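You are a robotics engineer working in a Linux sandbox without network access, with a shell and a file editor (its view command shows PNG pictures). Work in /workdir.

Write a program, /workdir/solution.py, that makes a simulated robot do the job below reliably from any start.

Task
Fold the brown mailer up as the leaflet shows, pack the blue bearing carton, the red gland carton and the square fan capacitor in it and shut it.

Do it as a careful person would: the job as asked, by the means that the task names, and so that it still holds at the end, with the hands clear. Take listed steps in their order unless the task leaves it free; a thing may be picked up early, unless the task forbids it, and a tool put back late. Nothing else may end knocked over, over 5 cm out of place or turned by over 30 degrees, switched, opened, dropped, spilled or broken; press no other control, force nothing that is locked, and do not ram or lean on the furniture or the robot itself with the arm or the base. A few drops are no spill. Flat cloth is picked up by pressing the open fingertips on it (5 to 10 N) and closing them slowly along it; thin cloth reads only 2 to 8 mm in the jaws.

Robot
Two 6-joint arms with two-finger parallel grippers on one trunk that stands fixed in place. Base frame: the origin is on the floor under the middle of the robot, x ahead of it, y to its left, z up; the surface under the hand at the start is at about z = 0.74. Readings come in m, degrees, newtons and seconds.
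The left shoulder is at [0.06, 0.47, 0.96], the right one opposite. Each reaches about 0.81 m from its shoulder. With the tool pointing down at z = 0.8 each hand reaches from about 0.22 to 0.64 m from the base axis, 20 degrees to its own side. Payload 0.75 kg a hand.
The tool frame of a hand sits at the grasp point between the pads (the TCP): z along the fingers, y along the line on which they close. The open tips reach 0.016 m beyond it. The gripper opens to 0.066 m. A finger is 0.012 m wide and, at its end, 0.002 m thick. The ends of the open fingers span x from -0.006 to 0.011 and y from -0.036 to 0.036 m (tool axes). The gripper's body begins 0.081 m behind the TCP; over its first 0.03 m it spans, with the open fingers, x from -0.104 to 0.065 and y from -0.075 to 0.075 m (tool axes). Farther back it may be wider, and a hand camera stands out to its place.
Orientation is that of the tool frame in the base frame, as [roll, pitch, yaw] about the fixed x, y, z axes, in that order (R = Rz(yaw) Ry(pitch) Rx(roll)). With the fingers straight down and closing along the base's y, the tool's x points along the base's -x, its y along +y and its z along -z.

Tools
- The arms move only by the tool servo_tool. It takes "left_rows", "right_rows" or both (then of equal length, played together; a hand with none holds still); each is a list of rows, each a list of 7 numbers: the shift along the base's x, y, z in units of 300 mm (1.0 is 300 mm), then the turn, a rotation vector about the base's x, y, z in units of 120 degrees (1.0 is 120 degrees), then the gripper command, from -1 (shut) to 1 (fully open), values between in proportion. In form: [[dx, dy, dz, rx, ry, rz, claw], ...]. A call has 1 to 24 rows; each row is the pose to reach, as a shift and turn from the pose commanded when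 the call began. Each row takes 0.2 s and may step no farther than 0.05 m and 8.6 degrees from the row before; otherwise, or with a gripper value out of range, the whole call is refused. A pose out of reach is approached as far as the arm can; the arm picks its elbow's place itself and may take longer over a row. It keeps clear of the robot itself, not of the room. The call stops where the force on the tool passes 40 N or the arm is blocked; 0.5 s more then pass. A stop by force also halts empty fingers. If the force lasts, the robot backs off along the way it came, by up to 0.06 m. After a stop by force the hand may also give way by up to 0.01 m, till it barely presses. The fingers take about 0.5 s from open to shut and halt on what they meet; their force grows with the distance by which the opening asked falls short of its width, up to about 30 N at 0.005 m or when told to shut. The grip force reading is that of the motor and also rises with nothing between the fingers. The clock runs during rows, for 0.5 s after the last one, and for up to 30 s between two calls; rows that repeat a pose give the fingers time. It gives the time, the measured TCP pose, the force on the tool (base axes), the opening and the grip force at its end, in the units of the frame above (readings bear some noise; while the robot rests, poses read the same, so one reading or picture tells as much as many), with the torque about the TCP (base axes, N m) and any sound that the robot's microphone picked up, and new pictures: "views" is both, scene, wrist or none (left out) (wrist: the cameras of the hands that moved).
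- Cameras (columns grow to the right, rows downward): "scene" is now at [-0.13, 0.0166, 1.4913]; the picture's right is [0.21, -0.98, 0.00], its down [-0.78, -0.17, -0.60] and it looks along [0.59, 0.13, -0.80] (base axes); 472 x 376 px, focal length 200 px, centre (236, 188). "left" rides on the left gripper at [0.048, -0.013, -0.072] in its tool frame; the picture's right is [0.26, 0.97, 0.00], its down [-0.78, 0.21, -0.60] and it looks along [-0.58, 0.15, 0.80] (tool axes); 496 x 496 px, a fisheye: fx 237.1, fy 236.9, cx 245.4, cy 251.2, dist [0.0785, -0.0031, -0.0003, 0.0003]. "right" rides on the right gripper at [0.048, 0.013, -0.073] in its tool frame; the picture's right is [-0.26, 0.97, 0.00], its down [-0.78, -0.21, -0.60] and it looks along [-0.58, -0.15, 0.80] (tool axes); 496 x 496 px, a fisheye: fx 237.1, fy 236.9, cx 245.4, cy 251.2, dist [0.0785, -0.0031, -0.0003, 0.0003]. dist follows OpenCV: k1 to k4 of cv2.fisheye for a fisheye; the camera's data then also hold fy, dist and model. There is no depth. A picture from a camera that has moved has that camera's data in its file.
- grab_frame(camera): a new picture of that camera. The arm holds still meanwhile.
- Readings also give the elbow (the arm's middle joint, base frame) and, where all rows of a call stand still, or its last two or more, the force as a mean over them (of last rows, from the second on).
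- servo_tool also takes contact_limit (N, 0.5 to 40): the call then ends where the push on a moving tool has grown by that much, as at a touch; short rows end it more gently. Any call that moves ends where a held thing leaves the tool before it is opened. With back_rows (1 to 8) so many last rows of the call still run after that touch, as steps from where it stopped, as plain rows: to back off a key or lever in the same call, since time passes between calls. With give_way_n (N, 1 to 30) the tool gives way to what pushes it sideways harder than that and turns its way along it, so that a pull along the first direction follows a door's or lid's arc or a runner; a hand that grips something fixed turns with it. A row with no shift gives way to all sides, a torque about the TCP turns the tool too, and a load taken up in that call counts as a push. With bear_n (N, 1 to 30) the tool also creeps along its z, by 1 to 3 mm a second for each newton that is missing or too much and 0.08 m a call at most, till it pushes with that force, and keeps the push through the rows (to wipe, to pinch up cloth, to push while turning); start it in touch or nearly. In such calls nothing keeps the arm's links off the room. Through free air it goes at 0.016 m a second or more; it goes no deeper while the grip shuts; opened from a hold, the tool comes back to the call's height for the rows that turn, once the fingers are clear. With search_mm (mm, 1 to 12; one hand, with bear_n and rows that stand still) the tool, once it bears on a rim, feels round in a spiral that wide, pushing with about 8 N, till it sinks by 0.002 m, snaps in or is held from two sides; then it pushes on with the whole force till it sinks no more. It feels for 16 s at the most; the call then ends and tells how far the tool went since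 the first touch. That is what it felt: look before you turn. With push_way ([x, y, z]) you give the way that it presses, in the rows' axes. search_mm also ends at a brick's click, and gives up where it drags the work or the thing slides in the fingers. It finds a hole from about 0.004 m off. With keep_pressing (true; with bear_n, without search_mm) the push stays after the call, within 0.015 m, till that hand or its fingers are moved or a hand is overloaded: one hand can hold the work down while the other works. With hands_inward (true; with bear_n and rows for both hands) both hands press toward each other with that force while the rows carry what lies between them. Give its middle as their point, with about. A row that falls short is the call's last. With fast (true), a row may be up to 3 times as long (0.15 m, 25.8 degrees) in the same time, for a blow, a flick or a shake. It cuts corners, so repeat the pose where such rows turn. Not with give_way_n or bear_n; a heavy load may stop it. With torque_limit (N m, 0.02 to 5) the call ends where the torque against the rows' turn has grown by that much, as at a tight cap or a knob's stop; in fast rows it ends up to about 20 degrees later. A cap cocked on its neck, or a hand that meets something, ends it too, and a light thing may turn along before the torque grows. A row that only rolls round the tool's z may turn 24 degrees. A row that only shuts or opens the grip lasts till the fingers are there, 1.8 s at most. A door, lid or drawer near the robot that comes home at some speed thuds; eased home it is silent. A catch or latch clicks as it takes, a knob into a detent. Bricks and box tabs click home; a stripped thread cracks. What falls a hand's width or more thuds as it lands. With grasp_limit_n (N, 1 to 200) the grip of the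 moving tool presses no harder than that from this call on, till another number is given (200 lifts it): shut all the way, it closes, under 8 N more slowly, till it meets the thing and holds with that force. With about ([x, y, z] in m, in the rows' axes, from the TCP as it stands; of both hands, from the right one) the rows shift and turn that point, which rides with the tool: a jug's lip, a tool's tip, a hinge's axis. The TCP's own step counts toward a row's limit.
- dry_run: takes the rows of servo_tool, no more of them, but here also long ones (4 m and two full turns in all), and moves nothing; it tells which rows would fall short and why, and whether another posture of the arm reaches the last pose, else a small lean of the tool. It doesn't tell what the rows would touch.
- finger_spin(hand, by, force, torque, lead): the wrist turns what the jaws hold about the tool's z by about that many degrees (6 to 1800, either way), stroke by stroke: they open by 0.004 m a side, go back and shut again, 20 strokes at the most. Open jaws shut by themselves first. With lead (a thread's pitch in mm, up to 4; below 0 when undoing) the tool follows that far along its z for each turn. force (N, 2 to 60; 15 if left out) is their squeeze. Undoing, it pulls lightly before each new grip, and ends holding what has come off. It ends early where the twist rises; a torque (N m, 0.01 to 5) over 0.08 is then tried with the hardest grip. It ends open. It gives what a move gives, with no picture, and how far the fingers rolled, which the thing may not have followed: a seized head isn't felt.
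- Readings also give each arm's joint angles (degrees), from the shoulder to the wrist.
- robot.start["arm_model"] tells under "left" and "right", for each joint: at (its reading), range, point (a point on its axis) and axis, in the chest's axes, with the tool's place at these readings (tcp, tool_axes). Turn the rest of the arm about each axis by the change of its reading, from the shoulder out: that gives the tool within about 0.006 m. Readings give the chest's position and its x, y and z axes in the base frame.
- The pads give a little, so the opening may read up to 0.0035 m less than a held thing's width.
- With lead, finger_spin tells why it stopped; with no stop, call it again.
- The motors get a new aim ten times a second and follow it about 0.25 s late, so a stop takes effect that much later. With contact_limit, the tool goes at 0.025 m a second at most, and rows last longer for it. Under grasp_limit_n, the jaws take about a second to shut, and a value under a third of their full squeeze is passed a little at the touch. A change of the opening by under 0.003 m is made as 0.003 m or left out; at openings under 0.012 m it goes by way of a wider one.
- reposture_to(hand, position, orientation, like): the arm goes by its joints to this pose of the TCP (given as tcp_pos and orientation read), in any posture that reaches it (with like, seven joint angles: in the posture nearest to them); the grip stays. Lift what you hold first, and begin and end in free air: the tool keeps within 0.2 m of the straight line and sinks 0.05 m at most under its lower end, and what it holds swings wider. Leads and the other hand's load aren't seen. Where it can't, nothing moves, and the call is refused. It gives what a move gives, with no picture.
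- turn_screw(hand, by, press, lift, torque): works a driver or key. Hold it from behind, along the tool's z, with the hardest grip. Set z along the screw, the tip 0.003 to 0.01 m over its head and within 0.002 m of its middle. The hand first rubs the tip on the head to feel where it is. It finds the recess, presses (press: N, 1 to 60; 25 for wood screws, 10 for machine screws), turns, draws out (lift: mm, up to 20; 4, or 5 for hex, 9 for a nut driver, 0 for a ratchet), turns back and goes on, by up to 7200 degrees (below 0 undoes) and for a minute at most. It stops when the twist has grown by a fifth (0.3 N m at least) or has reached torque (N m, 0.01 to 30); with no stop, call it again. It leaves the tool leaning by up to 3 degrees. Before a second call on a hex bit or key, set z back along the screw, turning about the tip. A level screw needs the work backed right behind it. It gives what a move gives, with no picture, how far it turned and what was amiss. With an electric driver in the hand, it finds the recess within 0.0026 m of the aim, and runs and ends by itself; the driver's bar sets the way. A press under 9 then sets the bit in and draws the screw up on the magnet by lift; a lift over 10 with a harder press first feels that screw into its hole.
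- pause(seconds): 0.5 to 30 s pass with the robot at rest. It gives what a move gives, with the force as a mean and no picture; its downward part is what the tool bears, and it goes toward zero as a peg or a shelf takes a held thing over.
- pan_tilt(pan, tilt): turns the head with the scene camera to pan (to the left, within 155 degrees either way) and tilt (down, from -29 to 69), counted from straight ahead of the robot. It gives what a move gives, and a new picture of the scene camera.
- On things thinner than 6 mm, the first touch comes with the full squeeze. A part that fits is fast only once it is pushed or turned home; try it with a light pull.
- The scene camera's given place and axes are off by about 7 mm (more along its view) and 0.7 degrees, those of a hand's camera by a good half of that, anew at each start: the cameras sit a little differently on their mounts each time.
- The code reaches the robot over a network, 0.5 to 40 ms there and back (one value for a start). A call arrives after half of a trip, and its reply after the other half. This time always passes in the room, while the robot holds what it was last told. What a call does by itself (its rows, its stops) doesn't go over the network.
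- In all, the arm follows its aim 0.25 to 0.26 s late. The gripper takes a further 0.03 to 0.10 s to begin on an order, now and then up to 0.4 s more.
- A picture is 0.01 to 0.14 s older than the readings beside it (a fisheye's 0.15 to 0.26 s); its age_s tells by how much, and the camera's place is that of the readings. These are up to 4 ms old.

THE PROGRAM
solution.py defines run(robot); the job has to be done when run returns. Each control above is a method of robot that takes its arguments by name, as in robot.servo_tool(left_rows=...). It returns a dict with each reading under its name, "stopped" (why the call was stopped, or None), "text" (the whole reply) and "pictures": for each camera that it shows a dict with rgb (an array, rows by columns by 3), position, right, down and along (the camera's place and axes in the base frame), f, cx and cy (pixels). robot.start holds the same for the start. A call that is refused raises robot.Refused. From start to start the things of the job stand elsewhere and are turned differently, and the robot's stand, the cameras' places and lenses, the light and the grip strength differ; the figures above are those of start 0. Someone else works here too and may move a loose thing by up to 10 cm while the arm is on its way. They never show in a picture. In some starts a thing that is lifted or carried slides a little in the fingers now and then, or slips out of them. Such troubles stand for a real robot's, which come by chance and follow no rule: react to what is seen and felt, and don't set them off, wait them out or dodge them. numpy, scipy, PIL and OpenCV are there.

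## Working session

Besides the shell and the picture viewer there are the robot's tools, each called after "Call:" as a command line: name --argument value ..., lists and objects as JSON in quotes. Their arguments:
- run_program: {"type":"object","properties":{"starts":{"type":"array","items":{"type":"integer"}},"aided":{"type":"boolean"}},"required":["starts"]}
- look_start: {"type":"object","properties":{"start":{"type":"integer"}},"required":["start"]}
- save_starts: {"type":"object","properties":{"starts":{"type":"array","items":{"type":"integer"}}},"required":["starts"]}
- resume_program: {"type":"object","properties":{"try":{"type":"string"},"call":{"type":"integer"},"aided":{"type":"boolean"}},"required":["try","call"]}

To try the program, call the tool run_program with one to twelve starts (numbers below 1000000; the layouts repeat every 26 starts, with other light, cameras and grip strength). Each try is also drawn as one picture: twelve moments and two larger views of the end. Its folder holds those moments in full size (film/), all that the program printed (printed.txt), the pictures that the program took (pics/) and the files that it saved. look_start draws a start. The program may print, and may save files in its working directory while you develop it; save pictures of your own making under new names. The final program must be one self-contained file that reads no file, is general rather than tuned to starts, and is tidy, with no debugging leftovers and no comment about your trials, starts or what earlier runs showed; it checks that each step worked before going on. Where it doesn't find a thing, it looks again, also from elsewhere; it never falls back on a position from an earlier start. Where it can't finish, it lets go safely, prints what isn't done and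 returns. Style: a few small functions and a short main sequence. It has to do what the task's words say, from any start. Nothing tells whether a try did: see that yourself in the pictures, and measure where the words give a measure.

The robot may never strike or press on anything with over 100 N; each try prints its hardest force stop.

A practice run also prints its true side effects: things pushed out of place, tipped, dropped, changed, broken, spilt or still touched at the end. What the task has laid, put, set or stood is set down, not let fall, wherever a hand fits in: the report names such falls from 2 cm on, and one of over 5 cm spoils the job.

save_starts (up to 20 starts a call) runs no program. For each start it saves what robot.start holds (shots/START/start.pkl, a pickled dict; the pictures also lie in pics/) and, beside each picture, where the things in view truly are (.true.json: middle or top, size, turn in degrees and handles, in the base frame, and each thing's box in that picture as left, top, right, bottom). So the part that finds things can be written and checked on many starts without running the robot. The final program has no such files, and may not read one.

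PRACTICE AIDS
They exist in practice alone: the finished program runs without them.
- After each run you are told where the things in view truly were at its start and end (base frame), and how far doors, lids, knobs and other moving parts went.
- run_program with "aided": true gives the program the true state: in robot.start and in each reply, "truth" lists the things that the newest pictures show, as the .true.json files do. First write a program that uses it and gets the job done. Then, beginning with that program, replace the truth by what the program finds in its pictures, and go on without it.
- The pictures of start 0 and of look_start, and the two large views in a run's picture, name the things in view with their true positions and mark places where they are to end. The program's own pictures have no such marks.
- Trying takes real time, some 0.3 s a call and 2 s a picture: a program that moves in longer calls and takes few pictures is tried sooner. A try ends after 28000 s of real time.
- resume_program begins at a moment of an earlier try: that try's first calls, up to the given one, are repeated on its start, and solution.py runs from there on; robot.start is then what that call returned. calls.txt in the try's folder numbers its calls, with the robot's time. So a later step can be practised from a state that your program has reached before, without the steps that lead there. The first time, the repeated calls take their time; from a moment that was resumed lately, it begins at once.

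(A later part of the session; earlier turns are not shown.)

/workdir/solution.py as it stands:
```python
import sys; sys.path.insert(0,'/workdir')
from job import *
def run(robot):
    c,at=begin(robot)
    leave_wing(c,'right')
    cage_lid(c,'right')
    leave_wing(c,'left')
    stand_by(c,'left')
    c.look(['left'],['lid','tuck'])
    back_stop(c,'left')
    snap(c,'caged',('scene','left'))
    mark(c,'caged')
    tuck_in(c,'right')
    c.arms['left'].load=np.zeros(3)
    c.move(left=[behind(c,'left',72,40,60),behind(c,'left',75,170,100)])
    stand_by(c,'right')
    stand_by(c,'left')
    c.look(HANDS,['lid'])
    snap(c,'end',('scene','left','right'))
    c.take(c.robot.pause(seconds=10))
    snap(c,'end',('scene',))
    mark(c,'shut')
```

Call:
resume_program --try "042_start25" --call 749 --aided true

```text
start 25: the program ran to its end; ended at 1056 s after 87 calls; force stops 0; side effects: none; picture: runs/045_start25/film.png
truly, at the start (base frame, m): brown mailer middle [0.243, 0.058, 0.741], turned -94.0 degrees; blue bearing carton middle [0.4, 0.296, 0.748], turned 110.0 degrees; brown mailer inside top [0.247, 0.058, 0.743], turned -94.0 degrees; red gland carton middle [0.571, 0.367, 0.749], turned 108.0 degrees; square fan capacitor middle [0.488, -0.165, 0.748], turned -101.0 degrees; brown mailer right back ear middle [0.321, -0.068, 0.741], turned to 0.0 degrees (shut 90.0, open 0.0); brown mailer right outer wall middle [0.234, -0.072, 0.741], turned to -0.0 degrees (shut 90.0, open 0.0); brown mailer right wall top middle [0.231, -0.107, 0.741], turned to 0.0 degrees (shut 90.0, open 0.0); brown mailer back wall middle [0.331, 0.052, 0.741], turned to -0.0 degrees (shut 90.0, open 0.0); brown mailer right inner wall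 middle [0.229, -0.141, 0.741], turned to 0.0 degrees (shut 90.0, open 0.0); brown mailer right lid wing middle [0.409, -0.064, 0.741], turned to 0.0 degrees (shut 90.0, open 0.0); brown mailer right front ear middle [0.148, -0.056, 0.741], turned to -0.0 degrees (shut 90.0, open 0.0); brown mailer left inner wall middle [0.256, 0.257, 0.741], turned to 0.0 degrees (shut 90.0, open 0.0); brown mailer lid middle [0.417, 0.046, 0.741], turned to -0.0 degrees (shut 90.0, open 0.0); brown mailer front wall middle [0.155, 0.064, 0.741], turned to -0.0 degrees (shut 90.0, open 0.0); brown mailer left wall top middle [0.254, 0.222, 0.741], turned to 0.0 degrees (shut 90.0, open 0.0)
truly, at the end (base frame, m): brown mailer right wall top middle [0.409, -0.098, 0.804], turned to 93.9 degrees (shut 90.0, open 0.0); brown mailer left wall top middle [0.415, 0.092, 0.805], turned to 80.1 degrees (shut 90.0, open 0.0); brown mailer right outer wall middle [0.409, -0.101, 0.773], turned to 89.6 degrees (shut 90.0, open 0.0); brown mailer right lid wing middle [0.411, -0.09, 0.779], turned to 89.0 degrees (shut 90.0, open 0.0); brown mailer left outer wall middle [0.415, 0.096, 0.773], turned to 89.6 degrees (shut 90.0, open 0.0); brown mailer right inner wall middle [0.41, -0.094, 0.773], turned to 85.5 degrees (shut 90.0, open 0.0); brown mailer left inner wall middle [0.415, 0.088, 0.775], turned to 99.2 degrees (shut 90.0, open 0.0); brown mailer lid middle [0.412, -0.003, 0.802], turned to 91.3 degrees (shut 90.0, open 0.0); brown mailer front wall middle [0.355, -0.001, 0.773], turned to 89.3 degrees (shut 90.0, open 0.0); brown mailer tuck flap middle [0.358, -0.001, 0.772], turned to 88.3 degrees (shut 90.0, open 0.0); leaflet middle [0.713, -0.125, 0.873], turned -94.0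 degrees
truly, parts that move: brown mailer right back ear turns from 90 (shut) to 0 (open) degrees: 0 at the start, 0 to 0 on the way, 0 at the end; brown mailer right outer wall turns from 90 (shut) to 0 (open) degrees: -0 at the start, -0 to 89.6 on the way, 89.6 at the end; brown mailer right wall top turns from 90 (shut) to 0 (open) degrees: 0 at the start, 0 to 94.1 on the way, 93.9 at the end; brown mailer back wall turns from 90 (shut) to 0 (open) degrees: -0 at the start, -0 to 91.2 on the way, 91.1 at the end; brown mailer right inner wall turns from 90 (shut) to 0 (open) degrees: 0 at the start, 0 to 85.5 on the way, 85.5 at the end; brown mailer right lid wing turns from 90 (shut) to 0 (open) degrees: 0 at the start, 0 to 89 on the way, 89 at the end; brown mailer right front ear turns from 90 (shut) to 0 (open) degrees: -0 at the start, -0 to 89.5 on the way, 89.5 at the end; brown mailer left inner wall turns from 90 (shut) to 0 (open) degrees: 0 at the start, 0 to 99.3 on the way, 99.2 at the end
r=99.3 Louter=89.6 front=89.6 Rtop=94.0
[ 0.8 -1.7 -1.1] [ 3.4 -5.9 -5.4]
push L [63.3 19.5 54.4] 0.0 R [-14.1  19.9 105.9] 43.6 box=([0.414, -0.001, 0.741], -2.0, 0) tuck=122.5 lid=47.8 back=91.2 Lwing=88.0 LbackE=89.5 Ltop=80.0 Linner=99.3 front=89.6 Louter=89.6 Rtop=94.0
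[-0.2  0.1  0.9] [ 4.7 -5.1 -5.5]
push L [63.7 19.3 55.7] 0.0 R [-15.3  18.8  98.6] 44.2 box=([0.414, -0.002, 0.741], -2.0, 0) tuck=124.6 lid=51.9 back=91.2 Lwing=88.1 LbackE=89.5 Ltop=80.0 front=89.6 Linner=99.3 Louter=89.6 Rtop=94.0
[-2.2  1.3 -0.2] [-1.3 -3.3 -6.7]
push L [63.6 19.3 56.6] 0.0 R [-19.2  19.2  90.4] 44.2 box=([0.414, -0.002, 0.741], -2.0, 0) tuck=123.6 lid=58.7 back=91.2 Lwing=88.3 front=89.6 LbackE=89.5 Ltop=80.0 Linner=99.3 Louter=89.6 Rtop=94.0
[-1.   0.8 -0.3] [-3.4 -1.6 -8.4]
push L [63.9 19.  57.5] 0.0 R [-24.6  20.2  82.1] 43.9 box=([0.415, -0.001, 0.741], -2.0, 0) tuck=119.4 lid=66.8 back=91.2 front=89.6 Lwing=88.5 LbackE=89.5 Ltop=80.0 Linner=99.3 Louter=89.6
[ 2.1 -0.3 -0.2] [-0.7 -1.1 -4.3]
in L [63.9 19.  57.5] 0.0 R [-24.6  20.2  82.1] 43.9 box=([0.415, -0.001, 0.741], -2.0, 0) tuck=119.4 lid=66.7 back=91.2 front=89.6 Lwing=88.5 LbackE=89.5 Ltop=80.0 Linner=99.3 Louter=89.6 Rwing=88.5 Rtop=94.0 Rinner=85.4 Router=89.6
push L [63.9 18.7 58.6] 0.0 R [-35.7  22.   91.4] 61.7 box=([0.414, -0.001, 0.741], -2.0, 0) tuck=104.6 back=91.2 lid=66.4 front=89.6 Lwing=88.5 LbackE=89.5 Ltop=80.0 Linner=99.3 Louter=89.6 Rwing=88.5 Rtop=94.0 Rinner=85.4 Router=89.6
[-1.6 -1.9 -3.1] [-3.4 -5.  -8.8]
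push L [63.9 18.4 59.6] 0.0 R [-41.1  18.9  79.7] 61.7 box=([0.412, -0.003, 0.741], -2.0, 0) lid=83.3 back=91.2 tuck=95.8 front=89.6 LbackE=89.5 Ltop=80.0 Lwing=88.9 Linner=99.3 Louter=89.6 Rwing=88.8 Rtop=94.0 Rinner=85.4 Router=89.6
[ 0.5  1.1 -0.8] [-2.1 -4.8 -6.5]
pressed L [64.1 18.4 60. ] 0.0 R [-39.8  21.3  68.3] 61.7 box=([0.412, -0.003, 0.741], -2.0, 0) lid=91.3 back=91.1 tuck=88.3 front=89.3 Ltop=80.1 LbackE=89.5 Lwing=89.0 Linner=99.2 Louter=89.6 Rwing=89.0 Rtop=93.9 Rinner=85.5 Router=89.6
look l r n 378 moved 8.3 [414.9  -5.4  -1.9] err  Linner=90/99.2 Rinner=90/85.5 Ltop=90/80.1 Rtop=90/93.9 lid=147/91.3
end L [-54.8 208.4 133.7] 0.0 R [ -58.9 -188.9  136.4] 61.7 Rtop=93.9 Ltop=80.1 Router=89.6 Rwing=89.0 Rinner=85.5 Louter=89.6 Linner=99.2 lid=91.3 front=89.3 tuck=88.3
end L [-55.6 208.7 134.1] 0.0 R [ -59.  -189.8  137.1] 61.7 Rtop=93.9 Ltop=80.1 Router=89.6 Rwing=89.0 Louter=89.6 Rinner=85.5 Linner=99.2 lid=91.3 front=89.3 tuck=88.3
MARK shut call 836 t 1055.8
```

```bash
cd /workdir
head -16 runs/045_start25/printed.txt | cut -c1-200; ls runs/045_start25 | grep snap | tail -4; python3 show.py 045 "[89,90,91]" 3 420 ""
```

```text
resumed /workdir/runs/042_start25/ck_led.pkl
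look r n 199 moved 10.1 [419.4   0.8  -3. ] err [3.4 2.8 0. ] Linner=90/99.3 Rinner=90/85.3 Ltop=90/80.0 Rtop=90/94.0 lid=50/46.5 tuck=45/48.8
push L [-21.9  87.6  81. ] 2.0 R [-30.4  21.  132.2] 55.8 box=([0.417, -0.001, 0.743], -3.0, 2) Lwing=89.3 tuck=54.0 Ltop=80.0 LfrontE=89.5 lid=46.0 Linner=99.3 Louter=89.6 front=89.5 Rwing=88.0 Rtop=
[ 0.2 -1.  -3.6] [-0.8 -3.6 -8.8]
corner L [-21.9  87.6  81. ] 2.0 R [-30.4  21.  132.2] 55.8 box=([0.417, -0.001, 0.743], -3.0, 2) Lwing=89.3 tuck=54.0 Ltop=80.0 LfrontE=89.5 lid=46.0 Linner=99.3 Louter=89.6 front=89.5 Rwing=88.0 Rto
look l n 282 moved 1.1 [418.5   0.9  -2.9] err [2.5 1.9 0.1] Rinner=90/85.3 Ltop=90/80.0 Rtop=90/94.0 lid=48/44.2
push L [61.1 20.3 50.5] 0.0 R [-28.4  18.4 132.6] 55.8 box=([0.413, -0.001, 0.741], -2.0, 0) tuck=66.0 back=91.2 lid=42.1 Lwing=87.9 Ltop=80.0 Louter=89.6 front=89.6 Rtop=94.0 Rinner=85.3
[ 1.2  1.3 -3.5] [ 1.5 -0.7  5.4]
caged L [62.3 20.3 50.5] 0.0 R [-27.2  18.4 132.6] 55.8 box=([0.413, -0.001, 0.741], -2.0, 0) tuck=66.0 back=91.2 lid=42.1 Lwing=87.9 Ltop=80.0 Louter=89.6 front=89.6 Rtop=94.0 Rinner=85.3 LbackE=89.5
MARK caged call 788 t 1003.8
push L [62.5 19.8 51.9] 0.0 R [-27.1  20.8 122. ] 53.1 box=([0.413, 0.0, 0.741], -2.0, 0) tuck=81.5 back=91.2 lid=45.3 LbackE=89.5 Lwing=88.0 Ltop=80.0 Linner=99.3 Louter=89.6 front=89.6 Rtop=94.0
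[ 0.4 -0.9 -0.9] [ 0.4 -0.7 -0.7]
push L [62.7 19.5 53.5] 0.0 R [-22.6  21.7 114.6] 49.8 box=([0.414, 0.0, 0.741], -2.0, 0) tuck=100.7 back=91.2 lid=45.8 LbackE=89.5 Lwing=88.0 Ltop=80.0 Linner=99.3 Louter=89.6 front=89.6 Rtop=94.0
[ 0.8 -1.7 -1.1] [ 3.4 -5.9 -5.4]
push L [63.3 19.5 54.4] 0.0 R [-14.1  19.9 105.9] 43.6 box=([0.414, -0.001, 0.741], -2.0, 0) tuck=122.5 lid=47.8 back=91.2 Lwing=88.0 LbackE=89.5 Ltop=80.0 Linner=99.3 front=89.6 Louter=89.6 Rtop=94.0
[-0.2  0.1  0.9] [ 4.7 -5.1 -5.5]
snap_087_push.pkl
snap_088_pressed.pkl
snap_089_end.pkl
snap_090_end.pkl
```

View /workdir/v/a.png

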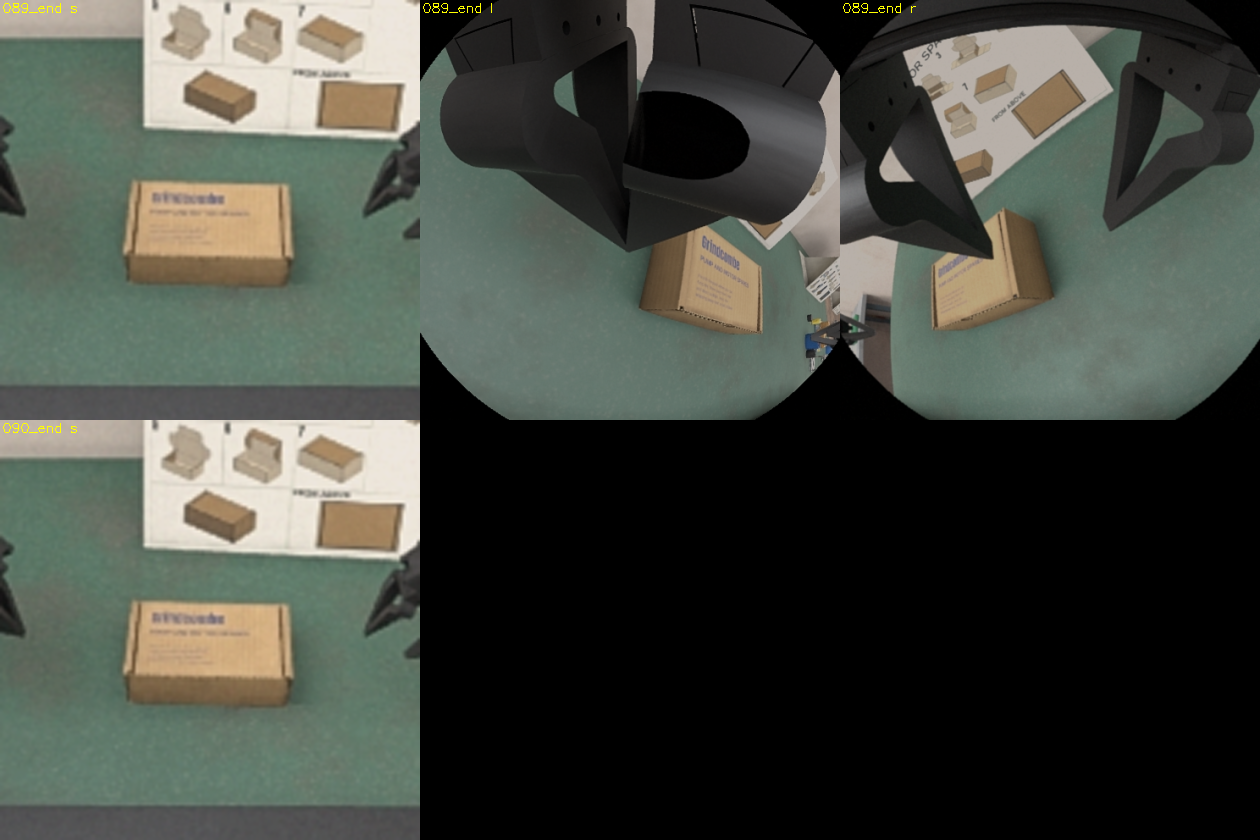

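```bash
cd /workdir && for r in 027 028 030 031 033 034 036 038; do echo "== $r"; sed -n '5,60p' runs/${r}_start25/solution.py; done
```

```text
== 027
    find_blank(c)
    c.look()
    make_room(c)
    c.look(HANDS)
    mark(c,'slid')
== 028
    if at is None:
        find_blank(c)
        make_room(c)
        mark(c,'slid')
    for hand in HANDS: stand_by(c,hand)
    for hand in HANDS: pry_up(c,hand,hand+' inner',0,229.7,45)
    mark(c,'inner')
    fold_wall(c,'back')
    slide(c,BENCH)
    mark(c,'back')
    for hand in HANDS: stand_by(c,hand)
    fold_wall(c,'front')
    mark(c,'walls')
    h,o='left','right'
    for hand in HANDS: stand_by(c,hand)
    hold_down(c,o,-8,60,12,14,heading=30,roll=-120)
    for wall in ('back','front'): sweep_ear(c,h,wall)
    mark(c,'ears')
    roll_side(c,h)
    c.move(hold=2,**{h:(None,30)})
    c.move(**{h:[backed(c.arms[h].target,60),place(c,h,[-30,200,130],35)]})
    snap(c,'free',('scene',h))
== 030
    h,o='left','right'
    if at=='frontpried':
        roll_wall(c,'front')
        mark(c,'walls')
    if at!='ears':
        stand_by(c,h)
        hold_back_wall(c,o,84)
        snap(c,'held',('scene',o))
        sweep_back_ear(c,h)
        pinch_front_ear(c,h)
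        stand_by(c,h)
        snap(c,'ears')
        mark(c,'ears')
    roll_side(c,h)
    mark(c,'pinched')
    c.move(hold=2,**{h:(None,30)})
    c.move(**{h:[backed(c.arms[h].target,60),place(c,h,[-30,200,130],35)]})
    snap(c,'free',('scene',h))
== 031
    h,o='left','right'
    if at=='frontpried':
        roll_wall(c,'front')
        mark(c,'walls')
    if at!='ears':
        stand_by(c,h)
        hold_back_wall(c,o,86)
        snap(c,'held',('scene',o))
        sweep_back_ear(c,h)
        pinch_front_ear(c,h)
        stand_by(c,h)
        c.look([h],['front','back','left front ear','left back ear'])
        snap(c,'ears',('scene',h))
        mark(c,'ears')
    roll_side(c,h)
    mark(c,'pinched')
    c.move(hold=2,**{h:(None,30)})
    c.move(**{h:[backed(c.arms[h].target,60),place(c,h,[-30,200,130],35)]})
    snap(c,'free',('scene',h))
== 033
    h,o='left','right'
    arm=c.arms[h]
    pivot=where(c,h,finger(arm.width)); say(pivot)
    for lean in (2,8,13,17,12,7,2,-3,-7):
        c.move(hold=3,**{h:(place(c,h,pivot,lean,point=finger(arm.width),tilt=20),0)})
        snap(c,str(lean),('scene',h))
    mark(c,'rocked')
    c.move(hold=2,**{h:(None,30)})
    c.move(**{h:[backed(c.arms[h].target,60),place(c,h,[-30,200,130],35)]})
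    snap(c,'free',('scene',h))
== 034
    h,o='right','left'
    arm=c.arms[o]
    c.angles.update({'left outer':90,'left top':82,'left inner':98,'left front ear':90,'left back ear':90,'front':88,'back':88})
    pivot=where(c,o,finger(arm.width))
    c.move(hold=3,**{o:(place(c,o,pivot,1,point=finger(arm.width),tilt=20),0)})
    press(c,o,7)
    let_go(c,h)
    c.swing(h,place(c,h,[-60,200,130],35))
    c.look([h],['front','back','right front ear','right back ear','right inner'])
    snap(c,'held',('scene',h))
    sweep_back_ear(c,h)
    pinch_front_ear(c,h)
    stand_by(c,h)
    c.look([h],['front','back','right front ear','right back ear'])
    snap(c,'ears',('scene',h))
    mark(c,'ears2')
    c.clicks=0
    roll_side(c,h)
    lock_side(c,h)
    snap(c,'locked',('scene',h))
    mark(c,'sides')
== 036
    for h in HANDS: c.angles.update({h+' outer':90,h+' top':90,h+' inner':90,h+' front ear':90,h+' back ear':90,'front':89,'back':89})
    square_up(c)
    seat_sides(c)
    c.look(HANDS,['lid'])
    snap(c,'tray',('scene','left','right'))
    withdraw(c)
    mark(c,'tray')
    c.items={name:spot_item(c,name) for name in ITEMS}
    for name in ITEMS:
        pack(c,name)
        mark(c,name.split()[0])
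== 038
    c.angles.update({'lid':0,'tuck':0,'left wing':0,'right wing':0})
    bend_tuck(c,'right')
    mark(c,'tucked')
    bend_wings(c)
    print([a.q for a in c.arms.values()])
    mark(c,'creased')
    lead_wings_in(c)
    c.look(HANDS,['lid','tuck'],{'lid':np.arange(10,66,5)})
    snap(c,'wings',('scene','left','right'))
    mark(c,'winged')
    if c.angles['lid']<42: return
    tuck_in(c,'right')
    stand_by(c,'right')
    snap(c,'end',('scene','left','right'))
```

```bash
cd /workdir && for r in 028 030 031 034; do echo "== $r"; cut -c1-230 runs/${r}_start25/printed.txt | grep -v "^shut\|^tipped" ; done | head -120
```

```text
== 028
resumed /workdir/runs/027_start25/ck_slid.pkl
look l n 128 moved 2.7 [308.2   1.    0.9] err [ 1.2  2.  -1.1] 
look r n 115 moved 2.6 [309.1   2.5   1.4] err [ 2.1  2.5 -0.6] Linner=20/16.5
MARK inner call 158 t 187.4
look l n 94 moved 1.5 [309.3   1.4   1.2] err [ 3.3  3.4 -0.8] Linner=20/16.5 Rinner=20/14.5
look r n 93 moved 3.1 [308.2  -0.7   1.6] err [ 1.2  2.3 -0.4] Linner=20/16.5 Rinner=20/14.5
MARK backpried call 195 t 239.3
look l r n 388 moved 3.9 [310.4   2.2   1.8] err [ 2.4  2.2 -0.2] Linner=20/16.5 Rinner=20/14.5
fork L [ 99.1 112.8  18.8] 15.8 R [  99.8 -108.8   21.1] 16.5 box=([0.313, -0.009, 0.752], 1.0, 4) RbackE=27.6 LbackE=26.4 Linner=16.5
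pinch L [100.  102.4  10.2] 8.9 R [ 102.  -101.9    9.6] 11.6 box=([0.314, -0.017, 0.748], 2.0, 4) LbackE=28.2 RbackE=36.8 Rwing=3.9 Lwing=2.7 Louter=3.7 Linner=16.5
{'left': array([-2.2, -0.2, -9.2]), 'right': array([-1.2,  1. ,  1.3])}
press L [ 21.9 103.3  31.7] 3.6 R [  20.9 -104.2   21.2] 6.3 box=([0.302, -0.015, 0.742], 4.0, 0) LbackE=-31.7 RbackE=-41.8 Rwing=1.2 Linner=16.5 Lwing=1.4 Rinner=14.5 back=149.4
look l r n 333 moved 20.5 [310.8 -16.7   0.7] err [ 1.8 -4.7 -0.3] Linner=20/16.4 Rinner=20/14.4
free L [ 57.1 187.2  80.2] 24.1 R [  63.4 -146.1   80.4] 24.4 box=([0.309, -0.012, 0.742], 1.0, 0) Rwing=1.2 RbackE=-8.2 Lwing=1.3 LbackE=-4.9 Linner=16.4 Rinner=14.4
look l r n 58 moved 11.1 [311.6  -5.8   0.8] err [ 2.6  6.2 -0.2] Linner=20/16.4 Rinner=20/14.4
look l r n 201 moved 9.2 [383.1  -5.6  -0.2] err [ 3.1  1.4 -0.2] Linner=20/16.4 Rinner=20/14.4 back=82/78.1
MARK back call 249 t 312.0
look l n 103 moved 1.3 [383.   -4.8  -0.5] err [ 3.   2.2 -0.5] Linner=20/16.4 Rinner=20/14.4
look r n 66 moved 1.4 [382.9  -5.7  -0.1] err [ 2.9  1.3 -0.1] Linner=20/16.4 Rinner=20/14.4
MARK frontpried call 289 t 367.2
look l r n 322 moved 3.1 [384.6  -3.5   0.1] err [3.6 1.5 0.1] Linner=20/16.4 Rinner=20/14.4 LfrontE=18/14.7
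fork L [-99.5 106.   21.2] 16.2 R [ -96.9 -109.6   20.5] 16.2 box=([0.384, -0.003, 0.748], 0.0, 6) RfrontE=23.3 LfrontE=27.8 Rinner=14.4 Linner=16.4 RbackE=-8.2 LbackE=-5.0
pinch L [-99.9  98.6   8.1] 2.0 R [ -97.7 -101.     8.5] 2.6 box=([0.385, -0.005, 0.743], 0.0, 1) RfrontE=44.2 LfrontE=43.7 Router=1.1 Rinner=14.4 Linner=16.4 RbackE=-8.3 LbackE=-5.0
{'left': array([ 0.9,  3.4, -3.8]), 'right': array([-0.7, -1.2, -3.9])}
press L [-20.9  99.3  26.9] 2.6 R [ -19.2 -101.5   27. ] 2.6 box=([0.383, -0.004, 0.741], 2.0, 0) RfrontE=-37.7 LfrontE=-37.2 LbackE=-5.0 Rinner=14.4 Linner=16.4 RbackE=-8.3 front=150.5
look l r n 278 moved 2.2 [382.6  -2.8   0.1] err [1.6 2.2 0.1] Linner=20/16.4 Rinner=20/14.4
free L [-57.9 157.   95.8] 24.1 R [ -58.3 -160.9   90.9] 24.1 box=([0.381, -0.005, 0.741], 0.0, 0) RfrontE=-4.3 LfrontE=-3.8 Rinner=14.4 Linner=16.4 LbackE=-5.0 RbackE=-8.3 Lwing=1.3
MARK walls call 323 t 414.4
MARK ears call 344 t 450.8
2 L [ -0.6 180.   76. ] 0.0 R [ -6.4 -58.6   4. ] 0.0 box=([0.381, -0.005, 0.741], 0.0, 0) Linner=32.9 Ltop=9.6 RfrontE=-4.3 front=77.8 RbackE=-8.3 Louter=25.7 back=73.9 LbackE=67.6 LfrontE=70.3
4 L [ -0.6 135.9  80.5] 49.8 R [ -6.4 -58.6   4. ] 0.0 box=([0.381, -0.005, 0.741], 0.0, 0) Linner=30.0 Ltop=8.2 Louter=66.1 RfrontE=-4.3 LbackE=80.1 LfrontE=81.4 front=74.9 RbackE=-8.3 back=71.8 Lwing=1.2
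5 L [ -0.6 100.3  75.7] 53.1 R [ -6.4 -58.6   4. ] 0.0 box=([0.381, -0.005, 0.741], 0.0, 0) Ltop=7.9 Linner=29.8 Louter=90.0 LfrontE=89.5 LbackE=89.5 RfrontE=-4.3 front=74.9 Lwing=1.2 RbackE=-8.3 back=71.8
6 L [-1.  80.3 58.9] 53.1 R [ -6.4 -58.6   4. ] 0.0 box=([0.381, -0.005, 0.741], 0.0, 0) Ltop=39.3 Linner=43.9 Louter=94.3 LfrontE=106.1 LbackE=103.6 RfrontE=-4.3 front=75.0 RbackE=-8.3 back=71.9
7 L [-1.1 78.6 50.7] 44.6 R [ -6.4 -58.6   4. ] 0.0 box=([0.381, -0.005, 0.741], 0.0, 0) Ltop=49.8 Linner=63.7 Louter=91.0 LfrontE=96.2 LbackE=97.4 RfrontE=-4.3 front=75.0 RbackE=-8.3 back=72.0
8 L [ 0.3 80.  44.4] 36.3 R [ -6.4 -58.6   4. ] 0.0 box=([0.381, -0.005, 0.741], 0.0, 0) Ltop=40.3 Linner=91.5 Louter=92.6 LfrontE=99.4 LbackE=98.8 RfrontE=-4.3 front=75.1 RbackE=-8.3 back=72.2
9 L [ 0.4 84.  42.8] 30.0 R [ -6.2 -58.6   4. ] 0.0 box=([0.381, -0.005, 0.741], 0.0, 0) Ltop=33.8 Linner=105.9 Louter=91.1 LfrontE=94.0 LbackE=93.9 RfrontE=-4.3 front=75.0 RbackE=-8.3 back=72.2
10 L [ 0.7 86.7 43.1] 27.4 R [ -6.2 -58.6   4. ] 0.0 box=([0.381, -0.005, 0.741], 0.0, 0) Ltop=32.4 Linner=109.8 Louter=89.3 LfrontE=89.3 LbackE=89.2 RfrontE=-4.3 front=74.9 RbackE=-8.3 back=72.4
11 L [ 0.7 87.6 43.6] 26.4 R [ -6.2 -58.6   4. ] 0.0 box=([0.381, -0.005, 0.741], 0.0, 0) Ltop=31.8 Linner=110.4 Louter=89.3 LfrontE=89.3 LbackE=89.2 RfrontE=-4.3 front=75.0 RbackE=-8.3 back=72.6
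free L [-31.9 200.5 134. ] 29.7 R [ -6.6 -57.8   4.2] 0.0 box=([0.38, -0.004, 0.741], 0.0, 0) RfrontE=-4.4 front=75.0 RbackE=-8.3 back=73.1 Linner=63.9 Ltop=24.0 Rinner=14.4
== 030
resumed /workdir/runs/028_start25/ck_frontpried.pkl
look l r n 321 moved 2.6 [384.6  -4.2   0.1] err [2.6 0.8 0.1] Linner=20/16.4 Rinner=20/14.4
fork L [-98.4 109.5  21. ] 16.2 R [ -99.6 -111.3   20.2] 15.8 box=([0.383, -0.01, 0.748], 1.0, 6) LfrontE=21.1 RfrontE=27.1 Linner=16.4 Rinner=14.4 LbackE=-5.0 RbackE=-8.2
pinch L [-98.5  98.8  10. ] 3.6 R [ -98.5 -103.6    6.2] 2.0 box=([0.386, -0.01, 0.743], 2.0, 1) LfrontE=38.1 RfrontE=44.2 Linner=16.4 Rinner=14.4 LbackE=-5.0 RbackE=-8.3
{'left': array([ -1.8,   2.2, -10.7]), 'right': array([-2.9, -2.5, -6.3])}
press L [-15.6 100.4  28.7] 4.3 R [ -14.4 -100.1   24.3] 4.0 box=([0.388, -0.01, 0.741], -1.0, 0) LfrontE=-38.3 RfrontE=-40.0 RbackE=-8.3 Linner=16.4 LbackE=-5.0 Rinner=14.4 front=151.4
look l r n 295 moved 6.3 [381.9  -8.4   1. ] err [1.9 1.6 0. ] Linner=20/16.4 Rinner=20/14.4
free L [-56.5 158.8  93.1] 24.1 R [ -58.7 -155.    90.5] 24.1 box=([0.38, -0.01, 0.742], 1.0, 0) RfrontE=-4.2 LfrontE=-3.8 Linner=16.4 Rinner=14.4 LbackE=-5.0 RbackE=-8.3 Lwing=1.3
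MARK walls call 324 t 416.3
held L [-60.4 199.7 130.6] 24.1 R [ 59.6 -85.2  48.9] 2.0 box=([0.38, -0.011, 0.742], 1.0, 0) RbackE=-7.3 Rwing=1.1 back=86.3 RfrontE=-4.2 Rinner=14.4 LfrontE=-3.8 Linner=16.4 front=84.3
swept L [42.9 57.8 36.2] 0.0 R [ 58.8 -86.   49. ] 2.0 box=([0.378, -0.012, 0.742], 2.0, 0) LbackE=167.4 RbackE=-7.2 Rwing=1.1 back=86.1 Lwing=1.2 LfrontE=-3.8 front=84.3
round L [-57.4  64.   34.8] 21.5 R [ 62.8 -90.6  48.7] 2.3 box=([0.387, -0.015, 0.741], 0.0, 0) RbackE=-7.8 LfrontE=2.8 Rwing=1.1 front=106.3 back=88.4 LbackE=85.9 RfrontE=-4.2
pinch L [-59.8  61.3  35.2] 0.0 R [ 62.3 -90.1  48.7] 2.3 box=([0.385, -0.015, 0.742], 0.0, 0) RbackE=-7.8 LfrontE=2.8 Rwing=1.1 front=96.0 back=88.2 LbackE=85.9 RfrontE=-4.2
ears L [-60.3 198.7 134. ] 42.6 R [ 60.  -88.3  48.6] 2.0 box=([0.382, -0.014, 0.741], 1.0, 0) RbackE=-8.1 back=87.1 RfrontE=-4.2 Rinner=14.4 LfrontE=2.7 Linner=16.4 front=88.3
MARK ears call 361 t 469.4
5 L [-10.4 107.6  62.3] 63.0 R [ 59.1 -88.8  48. ] 2.3 box=([0.375, -0.018, 0.741], 4.0, 0) RbackE=-5.1 Linner=56.6 LbackE=85.8 Louter=2.6 LfrontE=2.8 Ltop=81.7 Lwing=1.2 back=85.8
6 L [-11.2  82.1  47.3] 60.1 R [ 59.  -88.8  48. ] 2.3 box=([0.375, -0.018, 0.741], 4.0, 0) RbackE=-5.1 LbackE=91.9 Linner=52.5 LfrontE=2.5 Ltop=114.2 Lwing=1.2 back=85.8
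7 L [-12.5  80.1  42.2] 51.5 R [ 58.9 -88.7  48. ] 2.3 box=([0.375, -0.017, 0.741], 4.0, 0) RbackE=-5.2 LbackE=90.7 Linner=50.0 LfrontE=2.5 Ltop=115.2 Lwing=1.2 back=85.9
8 L [-12.7  82.3  35.2] 39.3 R [ 58.8 -88.6  48. ] 2.3 box=([0.375, -0.017, 0.741], 4.0, 0) RbackE=-5.3 LbackE=90.9 Linner=48.9 LfrontE=2.5 Ltop=116.2 back=85.9 Lwing=1.2
9 L [-12.4  89.   27.1] 27.1 R [ 58.7 -88.5  48. ] 2.0 box=([0.375, -0.017, 0.741], 4.0, 0) RbackE=-5.5 Linner=48.9 LbackE=93.1 LfrontE=2.5 Ltop=118.3 back=85.9 Lwing=1.2
10 L [-12.7  93.4  23.9] 17.2 R [ 58.7 -88.5  48. ] 2.0 box=([0.375, -0.017, 0.741], 4.0, 0) RbackE=-5.5 Linner=47.9 LbackE=94.0 LfrontE=2.5 Ltop=119.9 back=85.9 Lwing=1.2
11 L [-12.8  96.4  21.8] 10.9 R [ 58.4 -88.4  48. ] 2.0 box=([0.375, -0.017, 0.741], 3.0, 0) Linner=47.0 RbackE=-5.6 LbackE=94.5 LfrontE=2.5 Ltop=121.0 back=85.9 Lwing=1.2
MARK pinched call 396 t 497.2
free L [-32.7 201.1 131.8] 30.0 R [ 56.5 -86.5  48.3] 2.0 box=([0.374, -0.014, 0.742], 3.0, 0) RbackE=-6.5 back=85.9 Linner=27.9 RfrontE=-4.3 Rinner=14.4 Lwing=1.2 Ltop=70.3 LfrontE=2.5
== 031
resumed /workdir/runs/030_start25/ck_walls.pkl
held L [-60.5 199.4 131. ] 24.1 R [ 57.6 -85.3  47.7] 2.0 box=([0.379, -0.01, 0.742], 1.0, 0) RbackE=-6.9 Rwing=1.1 back=87.8 RfrontE=-4.2 Rinner=14.4 LfrontE=-3.8 Linner=16.4 Lwing=1.3
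swept L [41.7 57.5 33.8] 0.0 R [ 56.5 -86.3  47.8] 2.0 box=([0.378, -0.011, 0.741], 1.0, 0) LbackE=167.1 RbackE=-5.8 Rwing=1.1 back=87.5 Lwing=1.2 LfrontE=-3.8 front=84.2
round L [-42.8 103.3  27.4] 48.5 R [ 56.6 -87.8  47.6] 2.0 box=([0.378, -0.012, 0.742], 1.0, 0) LfrontE=84.0 RbackE=-7.6 Rwing=1.1 LbackE=85.8 Linner=16.4 back=88.2 front=90.3
pinch L [-59.   59.3  24.8] 6.9 R [ 56.7 -88.1  47.5] 2.0 box=([0.376, -0.014, 0.741], 2.0, 0) LfrontE=172.0 RbackE=-5.9 Rwing=1.1 front=88.4 LbackE=85.7 back=87.6
look l n 304 moved 3.5 [381.7 -11.7   1.1] err [3.7 1.3 0.1] Linner=20/16.4 Rinner=20/14.4
ears L [-60.5 201.3 133.3] 50.2 R [ 56.4 -84.4  47.5] 2.0 box=([0.378, -0.013, 0.741], 1.0, 0) RbackE=-6.8 Rwing=1.1 back=87.9 RfrontE=-4.2 Rinner=14.4 Linner=16.4 front=84.7 Lwing=1.2
MARK ears call 366 t 472.2
5 L [-10.1 106.4  62.4] 62.4 R [ 58.2 -86.6  47.6] 2.0 box=([0.378, -0.016, 0.741], 2.0, 0) Ltop=6.2 RbackE=-6.3 Louter=89.1 Linner=28.4 LfrontE=89.4 LbackE=89.4 Lwing=1.2 back=87.8
6 L [-9.2 83.  50.4] 59.7 R [ 58.2 -86.6  47.6] 2.0 box=([0.378, -0.016, 0.741], 2.0, 0) Ltop=41.8 Louter=90.4 RbackE=-6.3 LfrontE=90.4 Linner=42.8 Lwing=1.2 back=87.8 front=84.6
7 L [-9.9 80.4 45.4] 51.5 R [ 57.7 -86.2  47.6] 2.0 box=([0.378, -0.015, 0.741], 2.0, 0) Ltop=59.6 Louter=90.4 Linner=44.4 RbackE=-6.3 LfrontE=90.0 Lwing=1.2 back=87.7 front=84.6
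8 L [-11.1  82.5  38.3] 38.9 R [ 57.7 -86.1  47.5] 2.0 box=([0.378, -0.015, 0.741], 2.0, 0) Ltop=86.7 Louter=88.3 Linner=42.3 LfrontE=89.5 RbackE=-6.3 Lwing=1.2 back=87.7 front=84.6
   !! 494.0 ['stopped in row 5 (left hand): the held thing left the tool; the commanded pose is now the measured one']
9 L [-12.5  87.7  28.4] 27.1 R [ 56.2 -85.   47.4] 2.0 box=([0.377, -0.014, 0.742], 2.0, 0) Louter=89.4 Linner=58.0 LfrontE=89.4 Ltop=96.3 RbackE=-6.3 back=87.7 front=85.5 Lwing=1.2
10 L [-10.2  90.   31.9] 20.5 R [ 56.7 -85.5  47.5] 2.0 box=([0.378, -0.013, 0.743], 1.0, 1) Louter=89.1 Linner=65.1 LfrontE=89.4 Ltop=96.4 RbackE=-6.4 back=88.2 front=85.6 Lwing=1.2
11 L [-9.7 90.5 33.7] 20.1 R [ 56.3 -85.   47.5] 2.0 box=([0.378, -0.013, 0.742], 1.0, 0) Linner=65.7 Louter=89.1 Ltop=96.0 LfrontE=89.4 RbackE=-6.7 back=88.2 front=85.6 Lwing=1.2
MARK pinched call 402 t 500.3
free L [-28.  196.8 141.3] 30.0 R [ 55.2 -84.1  47.6] 2.0 box=([0.375, -0.012, 0.744], 2.0, 1) RbackE=-6.8 Router=1.3 back=87.1 Ltop=55.4 Linner=37.4 RfrontE=-4.3 Rinner=14.4 Lwing=1.2 Louter=50.5
== 034
resumed /workdir/runs/033_start25/ck_rocked.pkl
look r n 177 moved 10.2 [376.2  -3.9   1.6] err [ 3.2  2.1 -0.4] 
held L [-9.8 95.  33.7] 8.6 R [ -56.6 -208.3  128.3] 29.7 box=([0.373, -0.006, 0.742], 2.0, 1) Linner=100.7 Ltop=79.7 Louter=89.7 LfrontE=89.5 LbackE=89.5 Lwing=1.1 front=87.3 back=87.6 Rinner=14.4 RfrontE=-4.3
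swept L [-9.1 96.8 33.7] 8.6 R [ 40.9 -59.   35.9] 0.0 box=([0.376, -0.004, 0.742], 3.0, 0) RbackE=158.2 Linner=100.7 Ltop=79.7 Louter=89.7 LfrontE=89.5 LbackE=89.5 back=87.9 Lwing=1.1 RfrontE=-4.3
round L [-9.1 97.9 33.7] 8.9 R [ -42.8 -103.8   26. ] 47.5 box=([0.378, -0.003, 0.741], 4.0, 0) Linner=100.7 Louter=89.7 Ltop=79.7 LfrontE=89.5 LbackE=89.5 RbackE=81.0 Rinner=14.4 Lwing=1.1 front=88.1 RfrontE=83.2
pinch L [-10.1  97.4  33.6] 8.6 R [-57.4 -61.3  24. ] 6.9 box=([0.372, -0.004, 0.742], 1.0, 0) RfrontE=172.0 Linner=100.6 Louter=89.7 Ltop=79.7 LfrontE=89.5 front=88.4 RbackE=81.0 Lwing=1.1 back=88.0 LbackE=89.5
look r n 300 moved 2.5 [377.   -1.7   1.5] err [ 4.   2.3 -0.5] 
ears L [-11.5  95.   33.6] 8.6 R [ -61.8 -202.5  131.8] 49.8 box=([0.373, -0.004, 0.742], 2.0, 0) Linner=100.6 Louter=89.7 Ltop=79.7 LfrontE=89.5 LbackE=89.5 Lwing=1.1 front=88.4 back=88.1 Rinner=14.4
MARK ears2 call 468 t 566.1
6 L [-10.1  97.2  33.6] 8.6 R [-11.9 -79.6  51.6] 58.7 box=([0.374, -0.001, 0.741], 2.0, 0) Rtop=49.6 Linner=100.6 Louter=89.7 Ltop=79.7 LfrontE=89.5 Router=90.4 Rinner=39.2 RfrontE=90.6 LbackE=89.5 RbackE=90.0
7 L [-10.1  97.2  33.6] 8.6 R [-12.2 -79.5  47.2] 48.2 box=([0.374, -0.001, 0.741], 2.0, 0) Rtop=67.8 Linner=100.6 Louter=89.7 Ltop=79.7 LfrontE=89.5 Router=90.3 Rinner=39.7 RfrontE=90.6 LbackE=89.5 RbackE=89.9
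8 L [-10.   97.3  33.6] 8.6 R [-13.5 -83.5  36. ] 36.6 box=([0.374, -0.001, 0.741], 2.0, 0) Linner=100.6 Louter=89.8 Ltop=79.7 Rtop=97.4 Router=88.5 RfrontE=89.4 LfrontE=89.5 Rinner=40.3 LbackE=89.5 RbackE=89.4 Lwing=1.1
9 L [-10.3  97.1  33.6] 8.6 R [-13.6 -86.1  34. ] 24.8 box=([0.374, -0.002, 0.741], 2.0, 0) Linner=100.6 Louter=89.7 Ltop=79.7 Rtop=98.3 RfrontE=89.4 Router=88.9 Rinner=55.4 LfrontE=89.5 LbackE=89.5 RbackE=89.4 front=88.5 Lwing=1.
10 L [-10.8  96.6  33.5] 8.6 R [-13.8 -88.3  34.1] 19.5 box=([0.374, -0.002, 0.741], 2.0, 0) Linner=100.6 Louter=89.7 Ltop=79.7 Rtop=97.7 RfrontE=89.4 Router=89.1 Rinner=63.4 LfrontE=89.5 LbackE=89.5 RbackE=89.4 front=88.5 Lwing=1
11 L [-11.6  95.1  33.5] 8.6 R [-14.1 -89.8  34.3] 19.1 box=([0.373, -0.003, 0.741], 3.0, 0) Linner=100.6 Louter=89.7 Ltop=79.7 Rtop=97.5 RfrontE=89.4 Rinner=63.7 Router=89.1 LfrontE=89.5 LbackE=89.5 RbackE=89.4 front=88.5 Lwing=1
drawn L [-11.7  95.1  33.4] 8.6 R [-13.4 -89.9  35.4] 20.5 box=([0.374, -0.003, 0.741], 3.0, 0) Linner=100.6 Louter=89.7 Ltop=79.7 Rtop=96.6 Rinner=65.0 RfrontE=89.4 Router=89.1 LfrontE=89.5 LbackE=89.5 RbackE=89.4 front=88.5 Lwin
rock2 L [-11.6  95.1  33.4] 8.6 R [-15.  -92.6  37. ] 12.9 box=([0.373, -0.003, 0.742], 2.0, 0) Linner=100.6 Louter=89.7 Ltop=79.7 Rtop=74.5 Rinner=97.2 Router=89.3 RfrontE=89.5 LfrontE=89.5 LbackE=89.5 RbackE=89.5 Lwing=1.1
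rock8 L [-11.9  94.8  33.5] 8.6 R [-16.7 -94.3  37.3] 9.6 box=([0.372, -0.004, 0.742], 2.0, 0) Linner=100.6 Louter=89.7 Ltop=79.7 Rtop=69.8 Rinner=110.2 Router=90.0 RfrontE=89.6 LfrontE=89.5 LbackE=89.5 RbackE=89.6 Lwing=1.1
   !! 595.5 ['heard: click, click']
rock0 L [-12.   94.6  33.5] 8.6 R [-16.7 -94.9  36.5] 8.6 box=([0.372, -0.004, 0.742], 2.0, 0) Linner=100.6 Louter=89.7 Ltop=79.7 Rtop=80.2 Rinner=100.1 Router=90.1 RfrontE=89.7 LfrontE=89.5 LbackE=89.5 RbackE=89.7 Lwing=1.1
locked L [-11.8  94.8  33.4] 8.6 R [-16.4 -94.9  36.4] 8.6 box=([0.372, -0.004, 0.742], 2.0, 0) Linner=100.6 Louter=89.7 Ltop=79.7 Rtop=80.2 Rinner=100.1 Router=89.7 RfrontE=89.5 LfrontE=89.5 LbackE=89.5 RbackE=89.5 Lwing=1.1
MARK sides call 510 t 597.9
```

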